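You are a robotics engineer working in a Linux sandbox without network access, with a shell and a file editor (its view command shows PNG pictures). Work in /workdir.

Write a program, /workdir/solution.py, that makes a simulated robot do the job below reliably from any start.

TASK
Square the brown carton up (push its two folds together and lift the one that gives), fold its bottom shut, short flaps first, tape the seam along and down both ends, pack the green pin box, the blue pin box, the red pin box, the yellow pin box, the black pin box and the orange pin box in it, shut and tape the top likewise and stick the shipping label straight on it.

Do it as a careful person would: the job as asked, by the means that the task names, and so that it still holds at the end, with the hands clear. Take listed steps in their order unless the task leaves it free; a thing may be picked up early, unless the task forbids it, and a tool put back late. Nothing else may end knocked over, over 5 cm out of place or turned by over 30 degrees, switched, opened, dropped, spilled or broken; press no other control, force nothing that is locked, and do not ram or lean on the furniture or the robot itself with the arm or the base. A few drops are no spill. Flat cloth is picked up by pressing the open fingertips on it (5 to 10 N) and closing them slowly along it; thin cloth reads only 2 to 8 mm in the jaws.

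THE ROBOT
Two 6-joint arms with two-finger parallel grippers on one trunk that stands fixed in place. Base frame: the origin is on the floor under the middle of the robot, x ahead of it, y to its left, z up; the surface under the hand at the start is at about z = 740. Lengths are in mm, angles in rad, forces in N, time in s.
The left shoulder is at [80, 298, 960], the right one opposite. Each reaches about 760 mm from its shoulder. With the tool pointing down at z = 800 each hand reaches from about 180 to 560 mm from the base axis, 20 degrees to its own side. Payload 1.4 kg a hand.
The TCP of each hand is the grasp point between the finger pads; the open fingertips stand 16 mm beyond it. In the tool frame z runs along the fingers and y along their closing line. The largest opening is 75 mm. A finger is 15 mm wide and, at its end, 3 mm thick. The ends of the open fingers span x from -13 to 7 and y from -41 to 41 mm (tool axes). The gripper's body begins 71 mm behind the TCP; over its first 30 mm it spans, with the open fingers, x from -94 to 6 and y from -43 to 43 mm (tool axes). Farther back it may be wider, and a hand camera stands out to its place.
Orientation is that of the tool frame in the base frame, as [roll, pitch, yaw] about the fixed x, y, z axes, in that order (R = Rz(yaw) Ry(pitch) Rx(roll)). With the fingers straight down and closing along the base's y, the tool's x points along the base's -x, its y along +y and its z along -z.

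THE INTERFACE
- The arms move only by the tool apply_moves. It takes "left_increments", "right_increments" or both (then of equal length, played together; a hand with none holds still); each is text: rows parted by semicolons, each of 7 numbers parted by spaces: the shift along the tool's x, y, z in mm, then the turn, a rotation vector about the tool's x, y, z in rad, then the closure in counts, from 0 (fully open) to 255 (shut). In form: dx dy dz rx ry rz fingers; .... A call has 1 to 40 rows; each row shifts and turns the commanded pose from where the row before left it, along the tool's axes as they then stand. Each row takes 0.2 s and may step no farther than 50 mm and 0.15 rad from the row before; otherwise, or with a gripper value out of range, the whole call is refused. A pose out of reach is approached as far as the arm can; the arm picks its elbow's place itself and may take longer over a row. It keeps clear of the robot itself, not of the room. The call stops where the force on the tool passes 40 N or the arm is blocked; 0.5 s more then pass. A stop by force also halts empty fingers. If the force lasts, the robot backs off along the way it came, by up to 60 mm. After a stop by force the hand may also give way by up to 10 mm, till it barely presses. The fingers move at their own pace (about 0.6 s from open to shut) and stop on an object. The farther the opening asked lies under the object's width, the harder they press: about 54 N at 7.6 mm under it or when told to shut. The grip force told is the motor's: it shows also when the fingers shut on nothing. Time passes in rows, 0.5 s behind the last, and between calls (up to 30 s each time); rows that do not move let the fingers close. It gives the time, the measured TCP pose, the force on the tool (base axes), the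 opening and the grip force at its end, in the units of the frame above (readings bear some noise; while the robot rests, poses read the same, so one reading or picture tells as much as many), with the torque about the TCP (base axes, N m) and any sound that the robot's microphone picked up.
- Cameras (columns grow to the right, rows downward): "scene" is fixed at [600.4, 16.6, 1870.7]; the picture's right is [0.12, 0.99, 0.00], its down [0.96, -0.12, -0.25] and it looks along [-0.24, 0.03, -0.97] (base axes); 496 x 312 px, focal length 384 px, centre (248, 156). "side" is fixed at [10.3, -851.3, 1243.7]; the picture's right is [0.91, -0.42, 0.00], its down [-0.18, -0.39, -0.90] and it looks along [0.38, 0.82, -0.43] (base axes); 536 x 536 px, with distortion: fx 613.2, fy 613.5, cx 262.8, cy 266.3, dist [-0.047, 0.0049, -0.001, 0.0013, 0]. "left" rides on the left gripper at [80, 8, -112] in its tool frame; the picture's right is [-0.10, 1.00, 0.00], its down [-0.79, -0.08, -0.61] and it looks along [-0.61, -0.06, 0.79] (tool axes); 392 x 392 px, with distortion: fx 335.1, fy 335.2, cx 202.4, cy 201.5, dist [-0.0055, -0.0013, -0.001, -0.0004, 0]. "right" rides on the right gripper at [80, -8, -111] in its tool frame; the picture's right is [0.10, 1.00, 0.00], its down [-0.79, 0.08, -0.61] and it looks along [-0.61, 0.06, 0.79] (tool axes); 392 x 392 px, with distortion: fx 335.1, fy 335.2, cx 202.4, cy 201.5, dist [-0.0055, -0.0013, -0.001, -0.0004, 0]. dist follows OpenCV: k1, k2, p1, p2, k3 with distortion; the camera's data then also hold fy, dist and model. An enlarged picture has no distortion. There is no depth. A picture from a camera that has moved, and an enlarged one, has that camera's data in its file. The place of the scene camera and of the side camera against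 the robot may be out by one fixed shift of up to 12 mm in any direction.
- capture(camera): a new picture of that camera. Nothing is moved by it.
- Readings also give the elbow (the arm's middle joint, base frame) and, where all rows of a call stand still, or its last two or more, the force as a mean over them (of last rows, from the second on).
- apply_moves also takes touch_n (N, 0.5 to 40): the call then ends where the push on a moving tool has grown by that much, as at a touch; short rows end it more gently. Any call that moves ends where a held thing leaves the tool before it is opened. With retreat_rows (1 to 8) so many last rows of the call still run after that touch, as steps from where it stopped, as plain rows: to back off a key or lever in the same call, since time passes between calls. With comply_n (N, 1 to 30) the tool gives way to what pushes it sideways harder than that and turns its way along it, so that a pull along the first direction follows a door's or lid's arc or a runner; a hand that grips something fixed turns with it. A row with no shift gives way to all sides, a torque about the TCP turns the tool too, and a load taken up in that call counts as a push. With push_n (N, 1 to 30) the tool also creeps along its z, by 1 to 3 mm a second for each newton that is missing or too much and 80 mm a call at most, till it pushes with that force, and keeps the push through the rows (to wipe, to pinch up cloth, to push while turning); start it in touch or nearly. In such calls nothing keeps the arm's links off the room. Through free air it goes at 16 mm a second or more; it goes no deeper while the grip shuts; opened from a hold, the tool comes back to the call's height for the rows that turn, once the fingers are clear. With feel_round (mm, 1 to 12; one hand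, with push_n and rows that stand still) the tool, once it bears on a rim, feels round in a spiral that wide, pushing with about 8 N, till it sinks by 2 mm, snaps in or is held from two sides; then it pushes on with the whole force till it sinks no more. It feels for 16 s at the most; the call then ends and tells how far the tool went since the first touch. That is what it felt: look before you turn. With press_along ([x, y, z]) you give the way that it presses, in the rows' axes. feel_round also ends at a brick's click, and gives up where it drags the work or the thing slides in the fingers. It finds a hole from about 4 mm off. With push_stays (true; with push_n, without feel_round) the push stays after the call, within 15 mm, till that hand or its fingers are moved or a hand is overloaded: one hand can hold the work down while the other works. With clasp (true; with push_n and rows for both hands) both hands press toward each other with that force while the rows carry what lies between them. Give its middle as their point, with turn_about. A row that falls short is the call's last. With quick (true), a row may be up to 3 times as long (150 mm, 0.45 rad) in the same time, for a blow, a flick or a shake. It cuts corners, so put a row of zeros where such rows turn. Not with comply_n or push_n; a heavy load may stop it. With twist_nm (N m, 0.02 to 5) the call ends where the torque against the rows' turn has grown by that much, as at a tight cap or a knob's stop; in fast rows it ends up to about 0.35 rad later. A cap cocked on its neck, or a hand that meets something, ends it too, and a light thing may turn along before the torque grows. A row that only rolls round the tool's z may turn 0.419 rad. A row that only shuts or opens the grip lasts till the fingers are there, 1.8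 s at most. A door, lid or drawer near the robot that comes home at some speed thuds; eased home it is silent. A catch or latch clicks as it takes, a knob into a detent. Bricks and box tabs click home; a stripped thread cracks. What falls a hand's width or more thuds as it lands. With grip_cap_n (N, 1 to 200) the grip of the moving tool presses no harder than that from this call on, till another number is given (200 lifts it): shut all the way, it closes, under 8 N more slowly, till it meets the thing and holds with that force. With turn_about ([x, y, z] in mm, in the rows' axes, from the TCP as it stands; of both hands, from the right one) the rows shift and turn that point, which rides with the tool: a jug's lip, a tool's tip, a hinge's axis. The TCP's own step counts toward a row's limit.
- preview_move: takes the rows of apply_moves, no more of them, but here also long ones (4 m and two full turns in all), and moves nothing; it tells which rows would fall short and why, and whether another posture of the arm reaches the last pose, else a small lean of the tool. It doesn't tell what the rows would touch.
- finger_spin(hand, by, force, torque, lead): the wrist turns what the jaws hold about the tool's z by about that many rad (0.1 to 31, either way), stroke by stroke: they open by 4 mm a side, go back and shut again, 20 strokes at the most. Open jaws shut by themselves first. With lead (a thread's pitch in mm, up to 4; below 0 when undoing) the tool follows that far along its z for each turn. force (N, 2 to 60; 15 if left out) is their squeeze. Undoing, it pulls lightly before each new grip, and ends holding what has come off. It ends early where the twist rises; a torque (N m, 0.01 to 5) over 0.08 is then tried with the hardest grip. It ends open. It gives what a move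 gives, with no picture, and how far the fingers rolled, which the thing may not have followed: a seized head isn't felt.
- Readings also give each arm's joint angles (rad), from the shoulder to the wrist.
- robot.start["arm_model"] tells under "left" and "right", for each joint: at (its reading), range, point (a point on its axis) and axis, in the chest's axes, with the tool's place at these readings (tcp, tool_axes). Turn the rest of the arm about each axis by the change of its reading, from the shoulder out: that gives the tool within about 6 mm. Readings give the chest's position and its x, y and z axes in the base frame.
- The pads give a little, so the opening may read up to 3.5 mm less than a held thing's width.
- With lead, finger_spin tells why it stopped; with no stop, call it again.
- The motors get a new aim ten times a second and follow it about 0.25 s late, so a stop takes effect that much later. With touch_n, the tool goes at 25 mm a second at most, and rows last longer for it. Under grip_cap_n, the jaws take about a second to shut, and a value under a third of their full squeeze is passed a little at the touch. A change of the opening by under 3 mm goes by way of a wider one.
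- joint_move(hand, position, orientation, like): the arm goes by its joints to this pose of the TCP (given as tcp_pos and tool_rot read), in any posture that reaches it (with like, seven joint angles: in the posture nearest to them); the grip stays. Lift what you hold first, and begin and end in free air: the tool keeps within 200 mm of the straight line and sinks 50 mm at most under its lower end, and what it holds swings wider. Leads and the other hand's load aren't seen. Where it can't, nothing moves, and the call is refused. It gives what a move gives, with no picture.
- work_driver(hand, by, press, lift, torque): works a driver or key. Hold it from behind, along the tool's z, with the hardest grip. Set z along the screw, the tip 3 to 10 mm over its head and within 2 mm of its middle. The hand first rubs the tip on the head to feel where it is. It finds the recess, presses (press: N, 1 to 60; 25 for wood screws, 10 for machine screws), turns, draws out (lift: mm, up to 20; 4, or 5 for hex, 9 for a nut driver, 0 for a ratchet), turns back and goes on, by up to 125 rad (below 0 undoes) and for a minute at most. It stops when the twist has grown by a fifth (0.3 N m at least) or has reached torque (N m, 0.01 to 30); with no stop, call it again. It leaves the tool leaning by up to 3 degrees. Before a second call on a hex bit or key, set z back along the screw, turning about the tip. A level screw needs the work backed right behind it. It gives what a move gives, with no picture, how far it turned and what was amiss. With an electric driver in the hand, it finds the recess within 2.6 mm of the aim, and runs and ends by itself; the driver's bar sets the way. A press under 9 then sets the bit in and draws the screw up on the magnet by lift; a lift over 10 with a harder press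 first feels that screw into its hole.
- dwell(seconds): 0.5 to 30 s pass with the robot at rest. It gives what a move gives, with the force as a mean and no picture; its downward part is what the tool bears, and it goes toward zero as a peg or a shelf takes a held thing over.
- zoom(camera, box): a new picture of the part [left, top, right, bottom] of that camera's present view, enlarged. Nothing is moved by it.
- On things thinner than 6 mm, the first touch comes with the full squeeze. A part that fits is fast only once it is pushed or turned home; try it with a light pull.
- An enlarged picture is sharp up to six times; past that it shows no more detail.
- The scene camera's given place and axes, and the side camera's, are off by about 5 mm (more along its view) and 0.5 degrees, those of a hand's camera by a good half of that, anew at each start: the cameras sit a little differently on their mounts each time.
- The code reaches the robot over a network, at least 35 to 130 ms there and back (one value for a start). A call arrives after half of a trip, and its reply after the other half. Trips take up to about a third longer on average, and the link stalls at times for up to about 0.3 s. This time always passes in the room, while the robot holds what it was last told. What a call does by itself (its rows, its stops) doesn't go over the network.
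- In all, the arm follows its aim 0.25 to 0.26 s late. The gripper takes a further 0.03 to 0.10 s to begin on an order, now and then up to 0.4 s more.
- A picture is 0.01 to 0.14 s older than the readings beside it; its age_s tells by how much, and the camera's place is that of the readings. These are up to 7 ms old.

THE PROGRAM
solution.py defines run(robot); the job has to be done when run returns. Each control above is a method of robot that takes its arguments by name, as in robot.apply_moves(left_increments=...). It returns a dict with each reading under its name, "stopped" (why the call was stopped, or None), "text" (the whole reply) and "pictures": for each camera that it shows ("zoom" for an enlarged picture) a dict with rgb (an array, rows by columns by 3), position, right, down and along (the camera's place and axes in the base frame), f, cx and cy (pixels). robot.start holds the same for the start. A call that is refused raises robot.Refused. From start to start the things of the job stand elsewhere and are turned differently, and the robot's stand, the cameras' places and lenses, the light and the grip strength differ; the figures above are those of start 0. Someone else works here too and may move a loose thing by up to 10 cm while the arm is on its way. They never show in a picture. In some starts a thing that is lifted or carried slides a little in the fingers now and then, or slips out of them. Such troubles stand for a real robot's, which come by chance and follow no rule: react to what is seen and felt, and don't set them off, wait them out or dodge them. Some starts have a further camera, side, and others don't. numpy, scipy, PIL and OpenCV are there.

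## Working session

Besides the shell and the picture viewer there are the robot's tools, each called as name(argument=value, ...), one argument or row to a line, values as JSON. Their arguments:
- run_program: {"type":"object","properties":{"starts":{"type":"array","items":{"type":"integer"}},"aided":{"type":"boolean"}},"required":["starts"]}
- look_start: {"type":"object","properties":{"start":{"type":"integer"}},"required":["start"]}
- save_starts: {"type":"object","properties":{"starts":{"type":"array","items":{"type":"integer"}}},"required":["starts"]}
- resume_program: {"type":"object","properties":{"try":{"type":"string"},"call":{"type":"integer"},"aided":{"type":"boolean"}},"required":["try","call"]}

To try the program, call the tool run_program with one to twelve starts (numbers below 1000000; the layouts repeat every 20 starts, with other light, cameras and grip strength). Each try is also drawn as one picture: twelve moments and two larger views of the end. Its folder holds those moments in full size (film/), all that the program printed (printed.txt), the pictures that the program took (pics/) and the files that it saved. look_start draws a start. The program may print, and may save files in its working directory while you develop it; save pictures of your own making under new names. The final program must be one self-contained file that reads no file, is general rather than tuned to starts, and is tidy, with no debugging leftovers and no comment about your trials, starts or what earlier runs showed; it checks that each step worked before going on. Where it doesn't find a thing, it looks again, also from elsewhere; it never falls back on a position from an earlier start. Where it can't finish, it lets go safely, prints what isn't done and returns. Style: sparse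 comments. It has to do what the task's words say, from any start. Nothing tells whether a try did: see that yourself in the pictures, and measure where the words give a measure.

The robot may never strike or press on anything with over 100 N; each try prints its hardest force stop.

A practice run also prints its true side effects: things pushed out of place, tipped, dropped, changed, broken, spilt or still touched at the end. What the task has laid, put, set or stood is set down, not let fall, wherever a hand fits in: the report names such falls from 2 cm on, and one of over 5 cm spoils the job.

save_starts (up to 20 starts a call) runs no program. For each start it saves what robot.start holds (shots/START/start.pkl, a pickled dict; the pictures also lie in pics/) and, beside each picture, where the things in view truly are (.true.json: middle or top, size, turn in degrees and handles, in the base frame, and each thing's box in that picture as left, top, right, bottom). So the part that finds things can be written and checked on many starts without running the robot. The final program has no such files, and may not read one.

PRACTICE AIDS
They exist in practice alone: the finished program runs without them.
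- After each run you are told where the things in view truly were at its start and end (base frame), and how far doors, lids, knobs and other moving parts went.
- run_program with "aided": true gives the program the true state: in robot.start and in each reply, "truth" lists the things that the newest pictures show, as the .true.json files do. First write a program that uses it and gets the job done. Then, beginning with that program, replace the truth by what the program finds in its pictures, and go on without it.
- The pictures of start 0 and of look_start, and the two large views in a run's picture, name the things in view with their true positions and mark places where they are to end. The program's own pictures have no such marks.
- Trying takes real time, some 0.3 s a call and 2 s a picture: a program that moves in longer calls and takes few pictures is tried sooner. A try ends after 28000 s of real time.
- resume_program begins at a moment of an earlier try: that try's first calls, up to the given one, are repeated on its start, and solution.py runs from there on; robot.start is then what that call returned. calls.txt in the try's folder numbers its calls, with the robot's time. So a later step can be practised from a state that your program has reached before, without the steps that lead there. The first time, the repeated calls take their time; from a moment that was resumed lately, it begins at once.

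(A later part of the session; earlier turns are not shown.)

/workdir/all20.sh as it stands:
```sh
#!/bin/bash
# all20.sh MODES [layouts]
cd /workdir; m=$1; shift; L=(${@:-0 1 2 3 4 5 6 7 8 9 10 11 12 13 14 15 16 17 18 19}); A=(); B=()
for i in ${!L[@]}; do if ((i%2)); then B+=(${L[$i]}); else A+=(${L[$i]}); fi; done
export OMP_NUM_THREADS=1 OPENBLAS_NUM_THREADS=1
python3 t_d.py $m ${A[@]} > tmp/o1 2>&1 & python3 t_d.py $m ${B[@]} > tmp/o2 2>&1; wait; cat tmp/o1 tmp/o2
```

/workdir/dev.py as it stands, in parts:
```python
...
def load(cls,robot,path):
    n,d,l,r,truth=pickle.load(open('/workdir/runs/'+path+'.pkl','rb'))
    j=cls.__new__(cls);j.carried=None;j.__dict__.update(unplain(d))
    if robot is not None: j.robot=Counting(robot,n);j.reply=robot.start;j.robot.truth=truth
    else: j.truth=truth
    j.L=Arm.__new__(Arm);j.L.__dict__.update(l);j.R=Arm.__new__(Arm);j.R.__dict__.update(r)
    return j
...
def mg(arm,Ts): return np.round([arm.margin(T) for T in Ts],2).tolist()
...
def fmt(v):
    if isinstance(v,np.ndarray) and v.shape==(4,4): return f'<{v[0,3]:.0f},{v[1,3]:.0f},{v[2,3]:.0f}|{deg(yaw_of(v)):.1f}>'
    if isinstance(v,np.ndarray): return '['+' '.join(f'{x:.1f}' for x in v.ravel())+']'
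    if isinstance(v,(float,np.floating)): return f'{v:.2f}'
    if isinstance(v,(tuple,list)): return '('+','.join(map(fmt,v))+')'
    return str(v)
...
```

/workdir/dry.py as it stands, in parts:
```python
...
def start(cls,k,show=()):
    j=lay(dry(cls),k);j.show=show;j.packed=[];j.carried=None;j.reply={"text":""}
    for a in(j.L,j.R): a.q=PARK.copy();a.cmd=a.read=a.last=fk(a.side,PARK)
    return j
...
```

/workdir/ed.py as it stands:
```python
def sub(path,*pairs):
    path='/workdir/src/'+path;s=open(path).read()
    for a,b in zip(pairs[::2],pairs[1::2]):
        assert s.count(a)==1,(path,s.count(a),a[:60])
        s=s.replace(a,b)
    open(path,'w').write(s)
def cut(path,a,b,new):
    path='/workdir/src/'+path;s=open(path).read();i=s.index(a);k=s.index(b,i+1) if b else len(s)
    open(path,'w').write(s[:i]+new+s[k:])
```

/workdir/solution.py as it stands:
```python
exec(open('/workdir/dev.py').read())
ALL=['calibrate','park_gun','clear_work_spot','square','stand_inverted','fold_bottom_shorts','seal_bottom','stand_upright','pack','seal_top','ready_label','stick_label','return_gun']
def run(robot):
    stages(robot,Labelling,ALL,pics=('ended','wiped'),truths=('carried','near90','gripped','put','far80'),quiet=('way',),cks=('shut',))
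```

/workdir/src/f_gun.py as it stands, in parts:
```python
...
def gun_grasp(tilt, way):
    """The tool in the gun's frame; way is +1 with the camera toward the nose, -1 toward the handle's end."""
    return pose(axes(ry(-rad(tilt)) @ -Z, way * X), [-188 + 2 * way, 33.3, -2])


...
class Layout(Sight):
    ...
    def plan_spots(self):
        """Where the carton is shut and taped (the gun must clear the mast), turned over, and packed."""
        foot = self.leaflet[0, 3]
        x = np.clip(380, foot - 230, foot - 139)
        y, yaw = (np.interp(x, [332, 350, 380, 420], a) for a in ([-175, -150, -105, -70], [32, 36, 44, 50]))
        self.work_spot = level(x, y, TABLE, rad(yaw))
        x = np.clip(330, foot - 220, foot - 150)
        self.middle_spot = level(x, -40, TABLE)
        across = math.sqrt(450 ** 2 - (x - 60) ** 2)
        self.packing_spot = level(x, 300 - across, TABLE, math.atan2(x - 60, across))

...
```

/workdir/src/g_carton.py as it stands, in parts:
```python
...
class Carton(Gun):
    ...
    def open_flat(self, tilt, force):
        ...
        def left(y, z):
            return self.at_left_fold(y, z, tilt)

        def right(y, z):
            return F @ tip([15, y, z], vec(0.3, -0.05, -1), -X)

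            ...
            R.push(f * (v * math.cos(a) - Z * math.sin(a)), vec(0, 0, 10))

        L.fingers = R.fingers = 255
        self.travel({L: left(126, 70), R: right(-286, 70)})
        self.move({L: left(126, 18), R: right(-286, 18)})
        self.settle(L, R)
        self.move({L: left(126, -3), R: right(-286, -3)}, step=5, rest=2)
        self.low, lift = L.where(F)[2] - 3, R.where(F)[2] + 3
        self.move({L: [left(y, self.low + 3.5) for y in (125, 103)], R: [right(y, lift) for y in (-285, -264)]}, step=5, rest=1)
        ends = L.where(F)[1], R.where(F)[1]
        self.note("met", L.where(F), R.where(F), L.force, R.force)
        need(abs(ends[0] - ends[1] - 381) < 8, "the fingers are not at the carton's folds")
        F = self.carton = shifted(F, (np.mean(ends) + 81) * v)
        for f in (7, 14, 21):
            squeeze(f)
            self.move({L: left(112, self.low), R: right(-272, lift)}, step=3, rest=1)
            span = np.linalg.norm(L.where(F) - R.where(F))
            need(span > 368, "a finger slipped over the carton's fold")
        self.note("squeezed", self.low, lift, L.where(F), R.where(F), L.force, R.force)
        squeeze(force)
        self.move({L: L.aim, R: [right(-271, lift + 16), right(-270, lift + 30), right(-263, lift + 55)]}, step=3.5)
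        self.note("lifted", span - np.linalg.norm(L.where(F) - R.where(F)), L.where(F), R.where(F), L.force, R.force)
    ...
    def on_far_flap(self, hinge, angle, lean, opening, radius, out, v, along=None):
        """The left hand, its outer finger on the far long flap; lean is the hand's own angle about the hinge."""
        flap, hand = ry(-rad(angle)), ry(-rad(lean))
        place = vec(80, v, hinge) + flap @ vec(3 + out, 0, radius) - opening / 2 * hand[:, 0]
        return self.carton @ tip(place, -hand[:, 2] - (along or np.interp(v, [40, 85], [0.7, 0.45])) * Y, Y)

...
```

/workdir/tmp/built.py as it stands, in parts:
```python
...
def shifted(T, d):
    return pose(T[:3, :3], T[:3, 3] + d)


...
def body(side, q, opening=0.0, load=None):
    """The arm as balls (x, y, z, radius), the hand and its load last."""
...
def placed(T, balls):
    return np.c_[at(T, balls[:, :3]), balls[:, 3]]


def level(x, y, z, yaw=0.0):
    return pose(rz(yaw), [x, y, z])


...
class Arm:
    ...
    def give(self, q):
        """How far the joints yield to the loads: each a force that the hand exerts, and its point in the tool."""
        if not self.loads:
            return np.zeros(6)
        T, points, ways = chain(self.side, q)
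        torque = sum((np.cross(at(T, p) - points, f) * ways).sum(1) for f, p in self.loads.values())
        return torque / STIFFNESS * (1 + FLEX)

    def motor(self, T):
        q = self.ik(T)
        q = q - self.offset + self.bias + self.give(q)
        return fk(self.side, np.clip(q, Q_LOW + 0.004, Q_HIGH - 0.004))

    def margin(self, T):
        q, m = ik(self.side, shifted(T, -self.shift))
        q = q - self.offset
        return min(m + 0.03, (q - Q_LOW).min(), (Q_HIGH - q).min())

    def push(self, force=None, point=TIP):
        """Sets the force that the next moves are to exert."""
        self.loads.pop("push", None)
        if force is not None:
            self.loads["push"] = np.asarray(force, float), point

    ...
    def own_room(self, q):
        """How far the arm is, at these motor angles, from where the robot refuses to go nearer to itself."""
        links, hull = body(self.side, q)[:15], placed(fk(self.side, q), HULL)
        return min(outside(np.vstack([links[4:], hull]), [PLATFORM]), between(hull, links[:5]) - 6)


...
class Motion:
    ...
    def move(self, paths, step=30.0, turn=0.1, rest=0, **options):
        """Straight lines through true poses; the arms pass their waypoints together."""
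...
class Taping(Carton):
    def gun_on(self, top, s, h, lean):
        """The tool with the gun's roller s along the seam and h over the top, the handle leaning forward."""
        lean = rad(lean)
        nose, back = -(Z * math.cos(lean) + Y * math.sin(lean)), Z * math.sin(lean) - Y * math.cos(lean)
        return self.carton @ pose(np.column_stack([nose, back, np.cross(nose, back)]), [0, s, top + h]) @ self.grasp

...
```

```bash
cd /workdir; ls runs/053_start4/ck_*; cat > t_mast.py <<'E'
exec(open('dev.py').read())
np.set_printoptions(precision=0,suppress=True,linewidth=220)
import glob
for k,ck in ((4,0),(15,0),(12,0)):
    f=sorted(glob.glob(f'runs/053_start{k}/ck_shut*.pkl'))[0][5:-4]
    j=load(Labelling,None,f);R=j.R;j.top=180;j.grasp=TAPING_GRASP;R.fingers=255;print(k,fmt(j.carton),deg(R.offset))
    for s,h,F,lag in ((93,12,(.9,-6.5),(6,0,0)),(103,12,(.9,-6.5),(6,0,0)),(103,12,(0,-.3),(5,2,0)),(130,2,(0,0),(0,0,0)),(127,-10,(-6.5,0),(0,0,0)),(127,-52,(-6.5,0),(0,0,0))):
        R.loads={'weight':(GUN_WEIGHT*Z,at(inv(TAPING_GRASP),GUN_MIDDLE))};R.push(j.carton[:3,:3]@vec(0,*F),inv(j.grasp)[:3,3])
        T=shifted(j.gun_on(180,s,h,52),j.carton[:3,:3]@vec(*lag)*(k==4));M=R.motor(T);q=ik(1,M)[0]
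        b=np.vstack([body(1,q)[:15],placed(M,HULL)]);d=np.hypot(b[:,0]+22,b[:,1])-25-b[:,3]
        o=np.argsort(d)[:4];print(' ',s,h,o,d[o],b[o[0]],'own',round(R.own_room(q)),np.round(deg(q)))
E
python3 t_mast.py; sed -n 1,40p t_body5.py | cut -c1-200
```

```text
runs/053_start4/ck_calibrate.pkl
runs/053_start4/ck_clear_work_spot.pkl
runs/053_start4/ck_fold_bottom_shorts.pkl
runs/053_start4/ck_park_gun.pkl
runs/053_start4/ck_shut161.pkl
runs/053_start4/ck_square.pkl
runs/053_start4/ck_stand_inverted.pkl
4 <328,-170,740|30.1> [-0.  0.  0.  5. -1. -2.]
  93 12 [14 13 12 11] [ 5.  5. 17. 17.] [  45.   20. 1147.   40.] own 167 [ 93.  -2. 113.  16. 161.  -3.]
  103 12 [13 14 12 11] [-1.  3.  8.  8.] [  41.    0. 1171.   39.] own 167 [ 94.   0. 110.  19. 162.  -1.]
  103 12 [13 14 12 11] [-1.  1.  8.  8.] [  41.   -2. 1176.   39.] own 159 [ 94.   0. 109.  24. 169.  -6.]
  130 2 [12 11 13 14] [-14. -14. -13.  -2.] [  27.   -2. 1198.   38.] own 165 [ 96.   6. 103.  31. 171.   2.]
  127 -10 [13 11 12 14] [-6. -5. -5. -2.] [  34.   13. 1146.   39.] own 129 [ 95.   6. 108.  37. 176.  -5.]
  127 -52 [13 11 12 14] [-6. -5. -5. -2.] [  34.   14. 1102.   39.] own 129 [ 95.   9. 115.  28. 176.  -5.]
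15 <346,-143,740|34.3> [-0.  0. -0. -2. -1.  1.]
  93 12 [13 14 12 11] [25. 30. 32. 32.] [  67.   -3. 1153.   39.] own 171 [ 89.  -0. 116.   5. 155. -21.]
  103 12 [13 11 12 14] [20. 25. 25. 27.] [  62.    6. 1154.   39.] own 171 [ 90.   2. 114.   6. 156. -20.]
  103 12 [13 11 12 14] [21. 27. 27. 27.] [  63.    2. 1163.   39.] own 166 [ 89.   0. 113.   8. 161. -26.]
  130 2 [12 11 13 10] [ 9.  9. 12. 25.] [  50.   -4. 1177.   38.] own 172 [ 92.   6. 108.  11. 164. -23.]
  127 -10 [12 11 13 14] [19. 19. 20. 29.] [  60.   -7. 1158.   38.] own 142 [ 90.   6. 112.  16. 170. -29.]
  127 -52 [12 11 13 14] [19. 19. 20. 29.] [  60.   -6. 1114.   38.] own 120 [ 90.  10. 119.   6. 170. -29.]
12 <376,-107,740|43.3> [ 0.  1. -0. -2.  2. -3.]
  93 12 [14 13 12 11] [39. 40. 52. 52.] [  82.   11. 1128.   40.] own 158 [ 86.  -4. 124.  -7. 143. -28.]
  103 12 [13 14 12 11] [33. 34. 43. 43.] [  73.  -16. 1142.   39.] own 158 [ 87.  -3. 122.  -6. 144. -27.]
  103 12 [13 14 12 11] [34. 35. 46. 46.] [  74.  -19. 1153.   39.] own 180 [ 87.  -4. 121.  -6. 148. -33.]
  130 2 [13 14 12 11] [16. 23. 24. 24.] [  58.    2. 1146.   39.] own 171 [ 90.   1. 118.  -5. 152. -31.]
  127 -10 [13 14 12 11] [27. 32. 34. 34.] [  69.   -3. 1123.   39.] own 152 [ 88.   1. 121.  -2. 158. -37.]
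  127 -52 [13 14 12 11] [27. 32. 34. 34.] [  69.   -2. 1080.   39.] own 108 [ 88.   6. 127. -12. 158. -37.]
exec(open('dev.py').read())
B,free=pickle.load(open('tmp/bound.pkl','rb'))
S=pickle.load(open('tmp/probe.pkl','rb'))
def prep(L):
    return np.array([s for s,q in L]),np.array([body(s,q,75)[:15] for s,q in L]),np.array([fk(s,q) for s,q in L])
D=prep(B);F=prep(free)
def boxd(c,lo,hi):
    d=np.maximum(lo-c,c-hi);return np.sqrt((np.maximum(d,0)**2).sum(-1))+np.minimum(d.max(-1),0)
H0=np.array([[-68,0,-90,44],[-20,0,-90,44],[-44,0,-135,40],[-90,0,-70,20],[-95,0,-120,25],[40,0,-110,10],[87,0,-120,20],[70,0,-95,15],
  [-2,39,10,6],[-10,41,-25,12],[-70,38,-75,15],[-30,40,-70,15]],float)
def hand(x):
    H=x[12:].reshape(-1,4).copy();H[:8,1]=0
    return np.vstack([H,H[8:]*[1,-1,1,1]])
def dist(x,D,parts=False):
    s,b,T=D;H=hand(x)
    c=np.concatenate([b[:,:,:3],H[:,:3]@T[:,:3,:3].transpose(0,2,1)+T[:,None,:3,3]],1)*np.c_[np.ones(len(s)),-s,np.ones(len(s))][:,None]
    r=np.r_[b[0,:,3]+np.r_[np.zeros(11),x[8:12]],H[:,3]]
    plat=boxd(c[:,4:],vec(-155,-x[1],x[2]),vec(x[0],x[1],x[3]))-r[4:]
    base=np.linalg.norm(c[:,11:]-[60,300,x[5]],axis=2)-x[4]-r[11:]
    arm=(np.linalg.norm(c[:,11:,None]-c[:,None,:5],axis=3)-r[11:,None]-x[6]).min(2)
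    if parts: return plat,base,arm
    return np.minimum(np.minimum(plat.min(1),base.min(1)),arm.min(1))
x0=np.r_[160,427,784,856,50,920,45,0,np.zeros(4),H0.ravel()]
def res(x): return np.r_[dist(x,D),np.minimum(dist(x,F),0),(x-x0)*.06]
x=x0
for it in range(3):
    x=least_squares(res,x,loss='soft_l1',f_scale=(6,3,2)[it],max_nfev=40).x
print(x[:12]);print(x[12:].reshape(-1,4));d=dist(x,D);print(np.percentile(d,[0,2,10,50,90,98,100]))
P,Ba,A=dist(x,D,True)
import collections;G=collections.defaultdict(list)
for p,ba,a,v in zip(P,Ba,A,d):
    k=('plat',int(p.argmin())-11) if p.min()==v else ('base',int(ba.argmin())-4) if ba.min()==v else ('arm',int(a.argmin())-4);G[k].append(v)
for k in sorted(G): print(k,len(G[k]),np.percentile(G[k],[0,10,50,90,100]))
```

```bash
cd /workdir; cat > t_ws.py <<'E'
exec(open('dry.py').read())
np.set_printoptions(precision=0,suppress=True,linewidth=220)
j=start(Labelling,4,());R,L=j.R,j.L
def mast(q):
    b=np.vstack([body(1,q)[4:15],placed(fk(1,q),HULL)]);return (np.hypot(b[:,0]+22,b[:,1])-25-b[:,3]).min()
def ev(x,y,yaw,tilt=20):
    j.carton=level(x,y,TABLE,rad(yaw));j.grasp=gun_grasp(tilt,1);ms=[];mg=[];ow=[]
    for top in (180,102):
        for s,h,ln,F in ((-145,-52,12,(0,0)),(-125,-52,12,(6.5,0)),(-104,12,12,(0,-6.5)),(25,12,26,(1,-6.5)),(103,12,52,(.9,-6.5)),(130,2,52,(0,0)),(127,-10,52,(-6.5,0)),(127,-54,52,(-6.5,0)),(138,-52,36,(0,0)),(150,-10,22,(0,0))):
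            R.loads={'weight':(GUN_WEIGHT*Z,at(inv(j.grasp),GUN_MIDDLE))};R.push(j.carton[:3,:3]@vec(0,*F),inv(j.grasp)[:3,3])
            T=j.gun_on(top,s,h,ln);q=R.ik(T);q=q+R.give(q);ms.append(mast(q));mg.append(min(R.margin(T),(q-Q_LOW).min(),(Q_HIGH-q).min()));ow.append(R.own_room(q))
    lm=min(L.margin(j.on_far_flap(h,a,ln,3,r,0,v,al)) for h,v,als in((177,40,(.7,)*3),(99,85,(1.1,1.1,.45))) for (a,ln,r),al in zip(((0,0,105),(58,58,60),(90,-15,54)),als))
    return min(ms),min(mg),min(ow),lm
for x in map(int,sys.argv[2:]):
    print('x',x,'yaws',list(range(26,60,6)))
    for y in range(-215,-60,20):
        print(y,*['%4.0f %5.2f %3.0f %5.2f |'%ev(x,y,a,int(sys.argv[1])) for a in range(26,60,6)])
E
python3 t_ws.py 20 332 350 380
```

```text
x 332 yaws [26, 32, 38, 44, 50, 56]
-215   19  0.07  40 -0.22 |   -6  0.08  36  0.14 |  -12  0.10  35  0.27 |    9  0.11  34 -0.06 |   20  0.11  15 -0.46 |   14  0.09  -4 -0.73 |
-195   20  0.07  40  0.21 |   -4  0.09  37  0.35 |  -23  0.11  35  0.45 |  -10  0.12  34  0.36 |    9  0.13  32 -0.30 |    3  0.13  10 -0.56 |
-175   21  0.07  41  0.39 |   -3  0.09  37  0.50 |  -26  0.11  35  0.48 |  -28  0.13  34  0.44 |    1  0.15  33  0.16 |   -1  0.16  27 -0.39 |
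-155   20  0.07  42  0.51 |   -0  0.09  37  0.55 |  -21  0.12  35  0.49 |  -41  0.15  34  0.44 |  -19  0.17  32  0.33 |   -8  0.19  32 -0.24 |
-135   20  0.07  43  0.54 |    2  0.09  38  0.56 |  -20  0.12  35  0.49 |  -41  0.16  34  0.44 |  -38  0.19  32  0.38 |  -14  0.22  31  0.06 |
-115   21  0.07  44  0.56 |    2  0.10  38  0.57 |  -17  0.13  36  0.50 |  -36  0.17  34  0.45 |  -55  0.20  33  0.38 |  -23  0.24  32  0.19 |
-95   20  0.07  45  0.48 |    4  0.10  39  0.55 |  -13  0.14  36  0.51 |  -32  0.18  34  0.45 |  -50  0.22  33  0.38 |  -43  0.26  32  0.29 |
-75   21  0.06  46  0.40 |    4  0.10  40  0.47 |  -13  0.14  37  0.51 |  -30  0.18  35  0.46 |  -48  0.23  33  0.39 |  -63  0.28  32  0.34 |
x 350 yaws [26, 32, 38, 44, 50, 56]
-215   35  0.10  43 -0.30 |   12  0.13  35 -0.22 |    2  0.15  33  0.11 |   15  0.17  32 -0.03 |   35  0.18  20 -0.45 |   27  0.09   1 -0.72 |
-195   35  0.10  44 -0.03 |   13  0.13  35  0.21 |   -6  0.16  33  0.34 |   -1  0.18  32  0.37 |   24  0.20  31 -0.29 |   19  0.13  15 -0.55 |
-175   35  0.10  45  0.25 |   14  0.13  36  0.39 |   -8  0.16  33  0.49 |  -15  0.19  32  0.45 |    5  0.22  31  0.18 |   17  0.19  31 -0.39 |
-155   34  0.10  46  0.41 |   15  0.13  36  0.52 |   -4  0.17  34  0.51 |  -24  0.20  32  0.45 |  -13  0.23  31  0.39 |    7  0.25  31 -0.23 |
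-135   34  0.10  47  0.50 |   16  0.13  37  0.55 |   -4  0.17  34  0.51 |  -24  0.21  33  0.46 |  -28  0.25  32  0.40 |   -1  0.28  31  0.14 |
-115   33  0.09  48  0.53 |   16  0.13  38  0.58 |   -2  0.17  35  0.52 |  -20  0.22  33  0.46 |  -38  0.26  32  0.40 |  -20  0.30  31  0.27 |
-95   33  0.09  50  0.50 |   16  0.13  39  0.57 |    1  0.18  35  0.53 |  -17  0.22  34  0.47 |  -35  0.27  33  0.41 |  -37  0.32  32  0.35 |
-75   33  0.09  51  0.42 |   17  0.13  40  0.49 |    1  0.18  36  0.54 |  -15  0.23  34  0.47 |  -32  0.28  33  0.42 |  -48  0.33  33  0.36 |
x 380 yaws [26, 32, 38, 44, 50, 56]
-215   62  0.18  58 -0.43 |   42  0.22  42 -0.35 |   29  0.25  33 -0.28 |   34  0.26  31 -0.23 |   54  0.13  30 -0.45 |   53  0.02  17 -0.72 |
-195   60  0.17  59 -0.34 |   42  0.21  43 -0.26 |   23  0.25  34  0.03 |   21  0.29  31  0.19 |   37  0.20  31 -0.29 |   47  0.08  30 -0.55 |
-175   59  0.17  59 -0.25 |   41  0.21  44  0.11 |   22  0.25  34  0.28 |   11  0.29  31  0.38 |   21  0.27  31  0.18 |   43  0.14  31 -0.39 |
-155   57  0.16  60  0.12 |   40  0.20  45  0.31 |   23  0.25  35  0.43 |    6  0.30  32  0.48 |    7  0.34  32  0.43 |   29  0.21  31 -0.23 |
-135   55  0.15  61  0.31 |   40  0.20  47  0.45 |   23  0.25  36  0.53 |    6  0.30  32  0.48 |   -3  0.35  32  0.44 |   12  0.28  32  0.26 |
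-115   54  0.15  61  0.44 |   39  0.20  48  0.52 |   23  0.25  37  0.56 |    7  0.30  33  0.49 |   -8  0.36  33  0.44 |   -2  0.36  33  0.38 |
-95   52  0.14  62  0.48 |   38  0.19  49  0.54 |   24  0.25  38  0.57 |    9  0.30  34  0.50 |   -7  0.36  33  0.45 |  -13  0.42  33  0.38 |
-75   51  0.14  63  0.48 |   37  0.19  51  0.53 |   23  0.25  39  0.58 |    9  0.30  35  0.51 |   -4  0.36  34  0.45 |  -18  0.43  34  0.39 |
```

```bash
cd /workdir; sed -i 's/range(-215,-60,20)/range(-175,-90,40)/; s/range(26,60,6)/range(20,50,6)/g' t_ws.py; for t in 8 20 30 40; do echo tilt $t; python3 t_ws.py $t 332 420; done; sed -n 10,20p src/a_kin.py
```

```text
tilt 8
x 332 yaws [20, 26, 32, 38, 44]
-175   35  0.13  33  0.24 |   14  0.17  21  0.39 |   -7  0.21  19  0.50 |  -17  0.24  18  0.48 |    0  0.18  18  0.44 |
-135   34  0.12  35  0.48 |   16  0.17  23  0.54 |   -3  0.22  20  0.56 |  -23  0.26  19  0.49 |  -32  0.29  19  0.44 |
-95   33  0.12  37  0.42 |   17  0.17  25  0.48 |    0  0.22  21  0.55 |  -17  0.28  21  0.51 |  -33  0.33  20  0.45 |
x 420 yaws [20, 26, 32, 38, 44]
-175  101  0.37  66 -0.55 |   90  0.42  56 -0.44 |   78  0.34  48 -0.35 |   67  0.26  43 -0.28 |   65  0.18  40 -0.10 |
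-135   95  0.34  68 -0.38 |   83  0.41  58 -0.28 |   72  0.42  50  0.02 |   62  0.34  45  0.25 |   52  0.25  41  0.38 |
-95   89  0.32  71 -0.24 |   78  0.39  60  0.18 |   68  0.46  53  0.37 |   58  0.42  47  0.50 |   49  0.34  43  0.55 |
tilt 20
x 332 yaws [20, 26, 32, 38, 44]
-175   41  0.05  53  0.24 |   21  0.07  41  0.39 |   -3  0.09  37  0.50 |  -26  0.11  35  0.48 |  -28  0.13  34  0.44 |
-135   39  0.04  56  0.48 |   20  0.07  43  0.54 |    2  0.09  38  0.56 |  -20  0.12  35  0.49 |  -41  0.16  34  0.44 |
-95   38  0.04  58  0.42 |   20  0.07  45  0.48 |    4  0.10  39  0.55 |  -13  0.14  36  0.51 |  -32  0.18  34  0.45 |
x 420 yaws [20, 26, 32, 38, 44]
-175  102  0.21  73 -0.55 |   88  0.26  64 -0.44 |   75  0.32  59 -0.35 |   62  0.38  55 -0.28 |   49  0.39  44 -0.10 |
-135   95  0.19  76 -0.38 |   82  0.24  67 -0.28 |   70  0.30  60  0.02 |   58  0.36  57  0.25 |   45  0.43  45  0.38 |
-95   90  0.17  79 -0.24 |   78  0.22  69  0.18 |   66  0.28  63  0.37 |   54  0.35  58  0.50 |   44  0.41  48  0.55 |
tilt 30
x 332 yaws [20, 26, 32, 38, 44]
-175   49 -0.01  67  0.24 |   28  0.12  57  0.39 |    6  0.11  53  0.50 |  -18  0.12  51  0.48 |  -41  0.12  49  0.44 |
-135   47 -0.18  70  0.48 |   28  0.10  59  0.54 |    8  0.11  54  0.56 |  -12  0.12  51  0.49 |  -33  0.13  49  0.44 |
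-95   44 -0.47  73  0.42 |   28 -0.06  61  0.48 |   11  0.11  55  0.55 |   -8  0.12  52  0.51 |  -27  0.14  50  0.45 |
x 420 yaws [20, 26, 32, 38, 44]
-175  105  0.15  92 -0.55 |   91  0.19  83 -0.44 |   77  0.22  78 -0.35 |   62  0.27  64 -0.28 |   47  0.32  52 -0.10 |
-135   99  0.14  95 -0.38 |   85  0.17  86 -0.28 |   72  0.21  80  0.02 |   59  0.25  67  0.25 |   45  0.31  54  0.38 |
-95   91 -0.19  99 -0.24 |   81  0.16  89  0.18 |   68  0.20  82  0.37 |   56  0.24  70  0.50 |   44  0.30  57  0.55 |
tilt 40
x 332 yaws [20, 26, 32, 38, 44]
-175   59 -0.55  78  0.24 |   38 -0.32  67  0.39 |   16 -0.15  64  0.50 |   -6 -0.01  62  0.48 |  -31  0.10  61  0.44 |
-135   55 -0.78  80  0.48 |   37 -0.56  69  0.54 |   17 -0.25  65  0.56 |   -3 -0.05  63  0.49 |  -25  0.11  61  0.44 |
-95   51 -0.77  78  0.42 |   36 -0.69  72  0.48 |   20 -0.49  66  0.55 |   -0 -0.14  64  0.51 |  -20  0.08  62  0.45 |
x 420 yaws [20, 26, 32, 38, 44]
-175  110  0.00 114 -0.55 |   96  0.19 105 -0.44 |   82  0.20  93 -0.35 |   67  0.22  76 -0.28 |   51  0.25  64 -0.10 |
-135  101 -0.38 117 -0.38 |   91  0.08 108 -0.28 |   77  0.20  96  0.02 |   63  0.22  79  0.25 |   49  0.25  66  0.38 |
-95   94 -0.69 110 -0.24 |   84 -0.39 111  0.18 |   74  0.18 100  0.37 |   60  0.21  82  0.50 |   47  0.24  69  0.55 |
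TABLE = 740.0
X, Y, Z = np.eye(3)
DOWN = np.diag([-1.0, 1.0, -1.0])
Q_LOW = np.array([-2.583, -1.535, 0.035, -1.535, 0.035, -2.059])
Q_HIGH = np.array([3.019, 2.059, 3.054, 1.535, 3.106, 2.059])
WRIST_TO_TCP = np.array([44.0, 0.0, 166.3])
STIFFNESS = np.array([80.0, 80.0, 80.0, 10.2, 10.2, 10.2]) * 1000
rad, deg = np.radians, np.degrees


def vec(*a):
```

```bash
cd /workdir; python3 - <<'E'
from ed import *
sub('f_gun.py',"foot - 230, foot - 139)","foot - 230, foot - 134)")
sub('f_gun.py',"[332, 350, 380, 420], a) for a in ([-175, -150, -105, -70], [32, 36, 44, 50]))","[337, 355, 380, 420], a) for a in ([-160, -145, -110, -80], [26, 31, 39, 47]))")
sub('g_carton.py',"for f in (7, 14, 21):","for f in (6, 12, 17):")
sub('g_carton.py',"""        self.move({L: [left(y, self.low + 3.5) for y in (125, 103)], R: [right(y, lift) for y in (-285, -264)]}, step=5, rest=1)""",
"""        self.move({L: [left(y, self.low + up) for y, up in ((126, 9), (116, 5.5), (104, 4.5))],
                   R: [right(y, lift + up) for y, up in ((-286, 2), (-276, 0), (-264, 0))]}, step=5, rest=1)""")
E
(./all20.sh bt > tmp/bt.txt 2>&1 &) ; for k in 7 15 18 12 17; do echo == $k; awk '/CHECKPOINT stand_upright/{f=1} /CHECKPOINT pack/{exit} f' runs/053_start$k/log.txt | grep -E "put|failed|restage|boxseen|gripped|STOP|SOUND" | sed -E 's/ gun\[[^]]*\] yaw[-0-9]+ tilt[0-9]+//; s/ C\[.*//' | cut -c1-130; done
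```

```text
== 7
518s #300 clasp restage green 1.00 0.90 
526s #305 boxseen 0.65 <-3,-2,0|0.2> 
533s #310 gripped green 44.00
554s #324 boxseen 0.67 <-1,-1,0|0.2> 
560s #329 gripped green 43.70
576s #336 put [-2.8 2.8 -2.7] [0.0 -0.5 -0.4]
595s #346 boxseen 0.65 <-2,-0,0|0.2> 
600s #350 gripped blue 43.50
611s #356 put [0.6 4.6 -6.0] [0.7 -1.6 1.0]
629s #365 boxseen 0.69 <0,-0,0|0.1> 
635s #370 gripped red 43.50
649s #378 put [-0.9 11.0 -4.3] [2.0 -0.3 -1.3]
652s #381 failed the pin box does not go into its place
681s #400 boxseen 0.68 <-0,-1,0|-0.1> 
687s #405 gripped red 43.30
701s #413 put [1.5 8.0 -4.9] [2.2 -2.2 0.1]
716s #422 boxseen 0.66 <-0,0,0|0.0> 
722s #427 gripped yellow 43.40
739s #435 put [-0.9 -12.2 -27.3] [-2.6 3.9 11.0]
743s #438 failed the pin box does not go into its place
769s #456 boxseen 0.67 <-1,0,0|-0.1> 
775s #461 gripped yellow 43.40
792s #469 put [1.2 -10.5 -28.0] [-1.9 2.9 9.6]
796s #472 failed the pin box does not go into its place
821s #490 boxseen 0.65 <-1,1,0|-0.2> 
828s #495 gripped yellow 43.40
   STOP 501 stopped in row 16 (left hand): the force on the tool changed by as muc [0.3, 0.1, 1.2] [-0.5, -0.1, -0.2]
843s #502 put [0.8 -12.2 -27.9] [0.3 0.1 1.2]
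847s #505 failed the pin box does not go into its place
873s #525 boxseen 0.67 <-1,0,0|-0.0> 
879s #530 gripped yellow 43.30
895s #537 put [1.4 -11.7 -28.2] [-2.3 4.0 9.7]
898s #540 failed the pin box does not go into its place
898s #542 failed end
== 15
611s #366 boxseen 0.70 <1,-2,0|0.1> 
617s #371 gripped green 43.60
628s #377 put [-1.2 2.9 -7.4] [1.9 -3.1 4.3]
643s #388 boxseen 0.70 <-0,-2,0|0.0> 
   STOP 392 stopped in row 3 (left hand): the held thing left the tool; the comman [-0.2, 0.4, -0.5] [-0.3, -0.5, -0.2]
650s #394 failed stopped in row 3 (left hand): the held thing left the tool; the commanded pose is now the 
663s #407 boxseen 0.70 <-0,-1,0|-0.1> 
669s #412 gripped blue 43.50
678s #417 put [-0.9 1.9 -7.4] [1.2 -1.7 1.7]
694s #428 boxseen 0.72 <0,-1,0|0.3> 
700s #433 gripped red 43.50
713s #441 put [-1.8 2.5 -1.8] [-0.9 1.0 0.1]
723s #446 clasp restage yellow 1.00 1.00 
727s #449 boxseen 0.68 <1,1,0|0.0> 
732s #453 gripped yellow 43.30
750s #468 boxseen 0.69 <-1,1,0|0.1> 
756s #473 gripped yellow 43.50
768s #481 put [-0.0 4.3 -24.1] [-3.0 3.3 6.7]
772s #484 failed the pin box does not go into its place
795s #503 boxseen 0.69 <-1,1,0|0.2> 
800s #508 gripped yellow 43.40
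811s #513 put [-0.1 -7.5 -3.5] [-1.3 1.0 2.6]
821s #518 clasp restage black 1.00 1.00 
828s #521 boxseen 0.72 <-1,-0,0|-0.2> 
834s #526 gripped black 33.20
834s #528 failed the black pin box slipped from the fingers
   STOP 529 stopped in row 1 (left hand): the held thing left the tool; the comman [-0.1, 0.4, -0.8] [0.8, -0.7, -0.2]
844s #534 clasp restage black 1.00 1.00 
851s #538 boxseen 0.72 <-1,-1,0|-0.2> 
857s #543 gripped black 43.30
876s #559 boxseen 0.73 <0,0,0|0.0> 
882s #564 gripped black 43.50
894s #572 put [-3.1 4.1 -6.4] [2.4 -4.2 3.2]
912s #583 boxseen 0.68 <-1,0,0|-0.1> 
918s #588 gripped orange 43.90
927s #592 put [0.7 4.5 -3.1] [1.1 -2.9 3.1]
== 18
536s #308 boxseen 0.69 <2,-2,0|-0.0> 
542s #313 gripped green 43.30
557s #321 put [-5.4 1.7 0.7] [-1.1 -0.2 -1.2]
576s #330 boxseen 0.68 <0,-1,0|-0.4> 
581s #334 gripped blue 43.60
596s #342 put [2.0 1.2 -1.1] [-0.4 0.9 -0.8]
612s #352 boxseen 0.71 <-0,1,0|0.1> 
618s #357 gripped red 43.40
632s #365 put [-0.5 7.8 -30.1] [1.7 -1.3 10.4]
635s #368 failed the pin box does not go into its place
659s #386 boxseen 0.71 <-0,1,0|0.0> 
665s #391 gripped red 43.30
677s #397 put [0.6 7.1 -29.7] [1.8 -1.7 10.6]
680s #400 failed the pin box does not go into its place
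705s #419 boxseen 0.71 <0,0,0|0.0> 
711s #424 gripped red 43.70
723s #430 put [0.3 0.5 -4.3] [1.6 -1.1 0.5]
733s #435 clasp restage yellow 1.00 1.00 
741s #440 boxseen 0.64 <2,1,0|-0.1> 
747s #445 gripped yellow 43.60
765s #458 boxseen 0.69 <0,-2,0|0.2> 
771s #463 gripped yellow 43.50
785s #471 put [3.2 2.2 -4.1] [1.3 -2.7 1.8]
803s #482 boxseen 0.73 <-1,-2,0|0.4> 
810s #487 gripped black 43.50
822s #495 put [0.3 -3.5 -0.4] [-0.6 0.8 2.3]
839s #506 boxseen 0.70 <1,-0,0|0.0> 
846s #511 gripped orange 43.50
859s #519 put [0.8 3.4 3.9] [4.2 -3.8 0.0]
== 12
541s #306 boxseen 0.68 <0,0,0|0.1> 
547s #310 gripped green 43.60
558s #316 put [-1.2 2.6 -9.5] [2.1 -2.8 4.4]
587s #332 boxseen 0.69 <1,0,0|-0.0> 
593s #336 gripped blue 43.40
610s #344 put [-0.7 1.6 -2.6] [-0.5 0.4 1.9]
625s #353 boxseen 0.71 <-2,0,0|0.2> 
630s #357 gripped red 43.70
642s #363 put [2.4 -2.2 -5.8] [-1.1 1.6 -0.2]
658s #373 boxseen 0.69 <-0,-1,0|0.0> 
664s #378 gripped yellow 43.20
679s #384 put [0.8 4.2 -6.0] [2.1 -1.8 1.7]
696s #395 boxseen 0.73 <2,0,0|0.4> 
702s #400 gripped black 43.60
   STOP 401 stopped in row 14 (left hand): the held thing left the tool; the comma [2.2, -0.1, 1.0] [0.6, 0.1, 0.7]
   SOUND 401 ['heard: thud']
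705s #403 failed stopped in row 14 (left hand): the held thing left the tool; the commanded pose is now the
732s #419 boxseen 0.72 <2,-2,0|-0.1> 
739s #424 gripped black 43.00
748s #429 put [-0.8 3.0 -2.3] [1.0 -2.5 0.9]
762s #438 boxseen 0.68 <1,2,0|0.2> 
769s #443 gripped orange 43.80
784s #451 put [0.2 4.0 -2.5] [2.7 -2.5 0.8]
== 17
514s #301 boxseen 0.70 <1,0,0|-0.1> 
520s #305 gripped green 43.90
534s #312 put [-1.3 -1.0 -1.6] [0.0 -0.3 2.1]
548s #321 boxseen 0.66 <2,-0,0|0.4> 
554s #326 gripped blue 43.70
565s #331 put [1.8 1.4 -3.1] [-1.3 0.4 -0.7]
575s #336 clasp restage red 1.00 1.00 
580s #339 boxseen 0.70 <0,0,0|0.2> 
586s #344 gripped red 43.40
602s #359 boxseen 0.71 <-1,-0,0|0.3> 
609s #364 gripped red 43.60
621s #372 put [-1.3 5.9 -5.0] [-0.6 0.7 -0.2]
630s #377 clasp restage yellow 1.00 1.00 
634s #380 boxseen 0.70 <1,-1,0|0.6> 
640s #385 gripped yellow 43.50
655s #398 boxseen 0.69 <1,1,0|0.4> 
661s #403 gripped yellow 43.40
673s #410 put [0.1 3.8 -3.7] [0.7 0.4 -0.7]
683s #415 clasp restage black 1.00 1.00 
692s #420 boxseen 0.72 <3,-4,0|-0.3> 
699s #425 gripped black 44.60
   STOP 433 stopped in row 2 (left hand): the held thing left the tool; the comman [-0.7, 0.0, 0.2] [0.3, 0.0, -0.4]
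710s #435 failed stopped in row 2 (left hand): the held thing left the tool; the commanded pose is now the 
720s #444 boxseen 0.73 <1,-0,0|0.4> 
726s #449 gripped black 43.70
738s #457 put [-1.6 1.2 -0.9] [0.3 -1.4 1.0]
746s #462 clasp restage orange 1.00 1.00 
754s #467 boxseen 0.70 <1,0,0|0.1> 
760s #472 gripped orange 43.70
775s #485 boxseen 0.70 <-2,-1,0|0.5> 
781s #490 gripped orange 43.60
793s #498 put [0.2 3.4 -0.3] [0.3 -0.6 -1.6]
```

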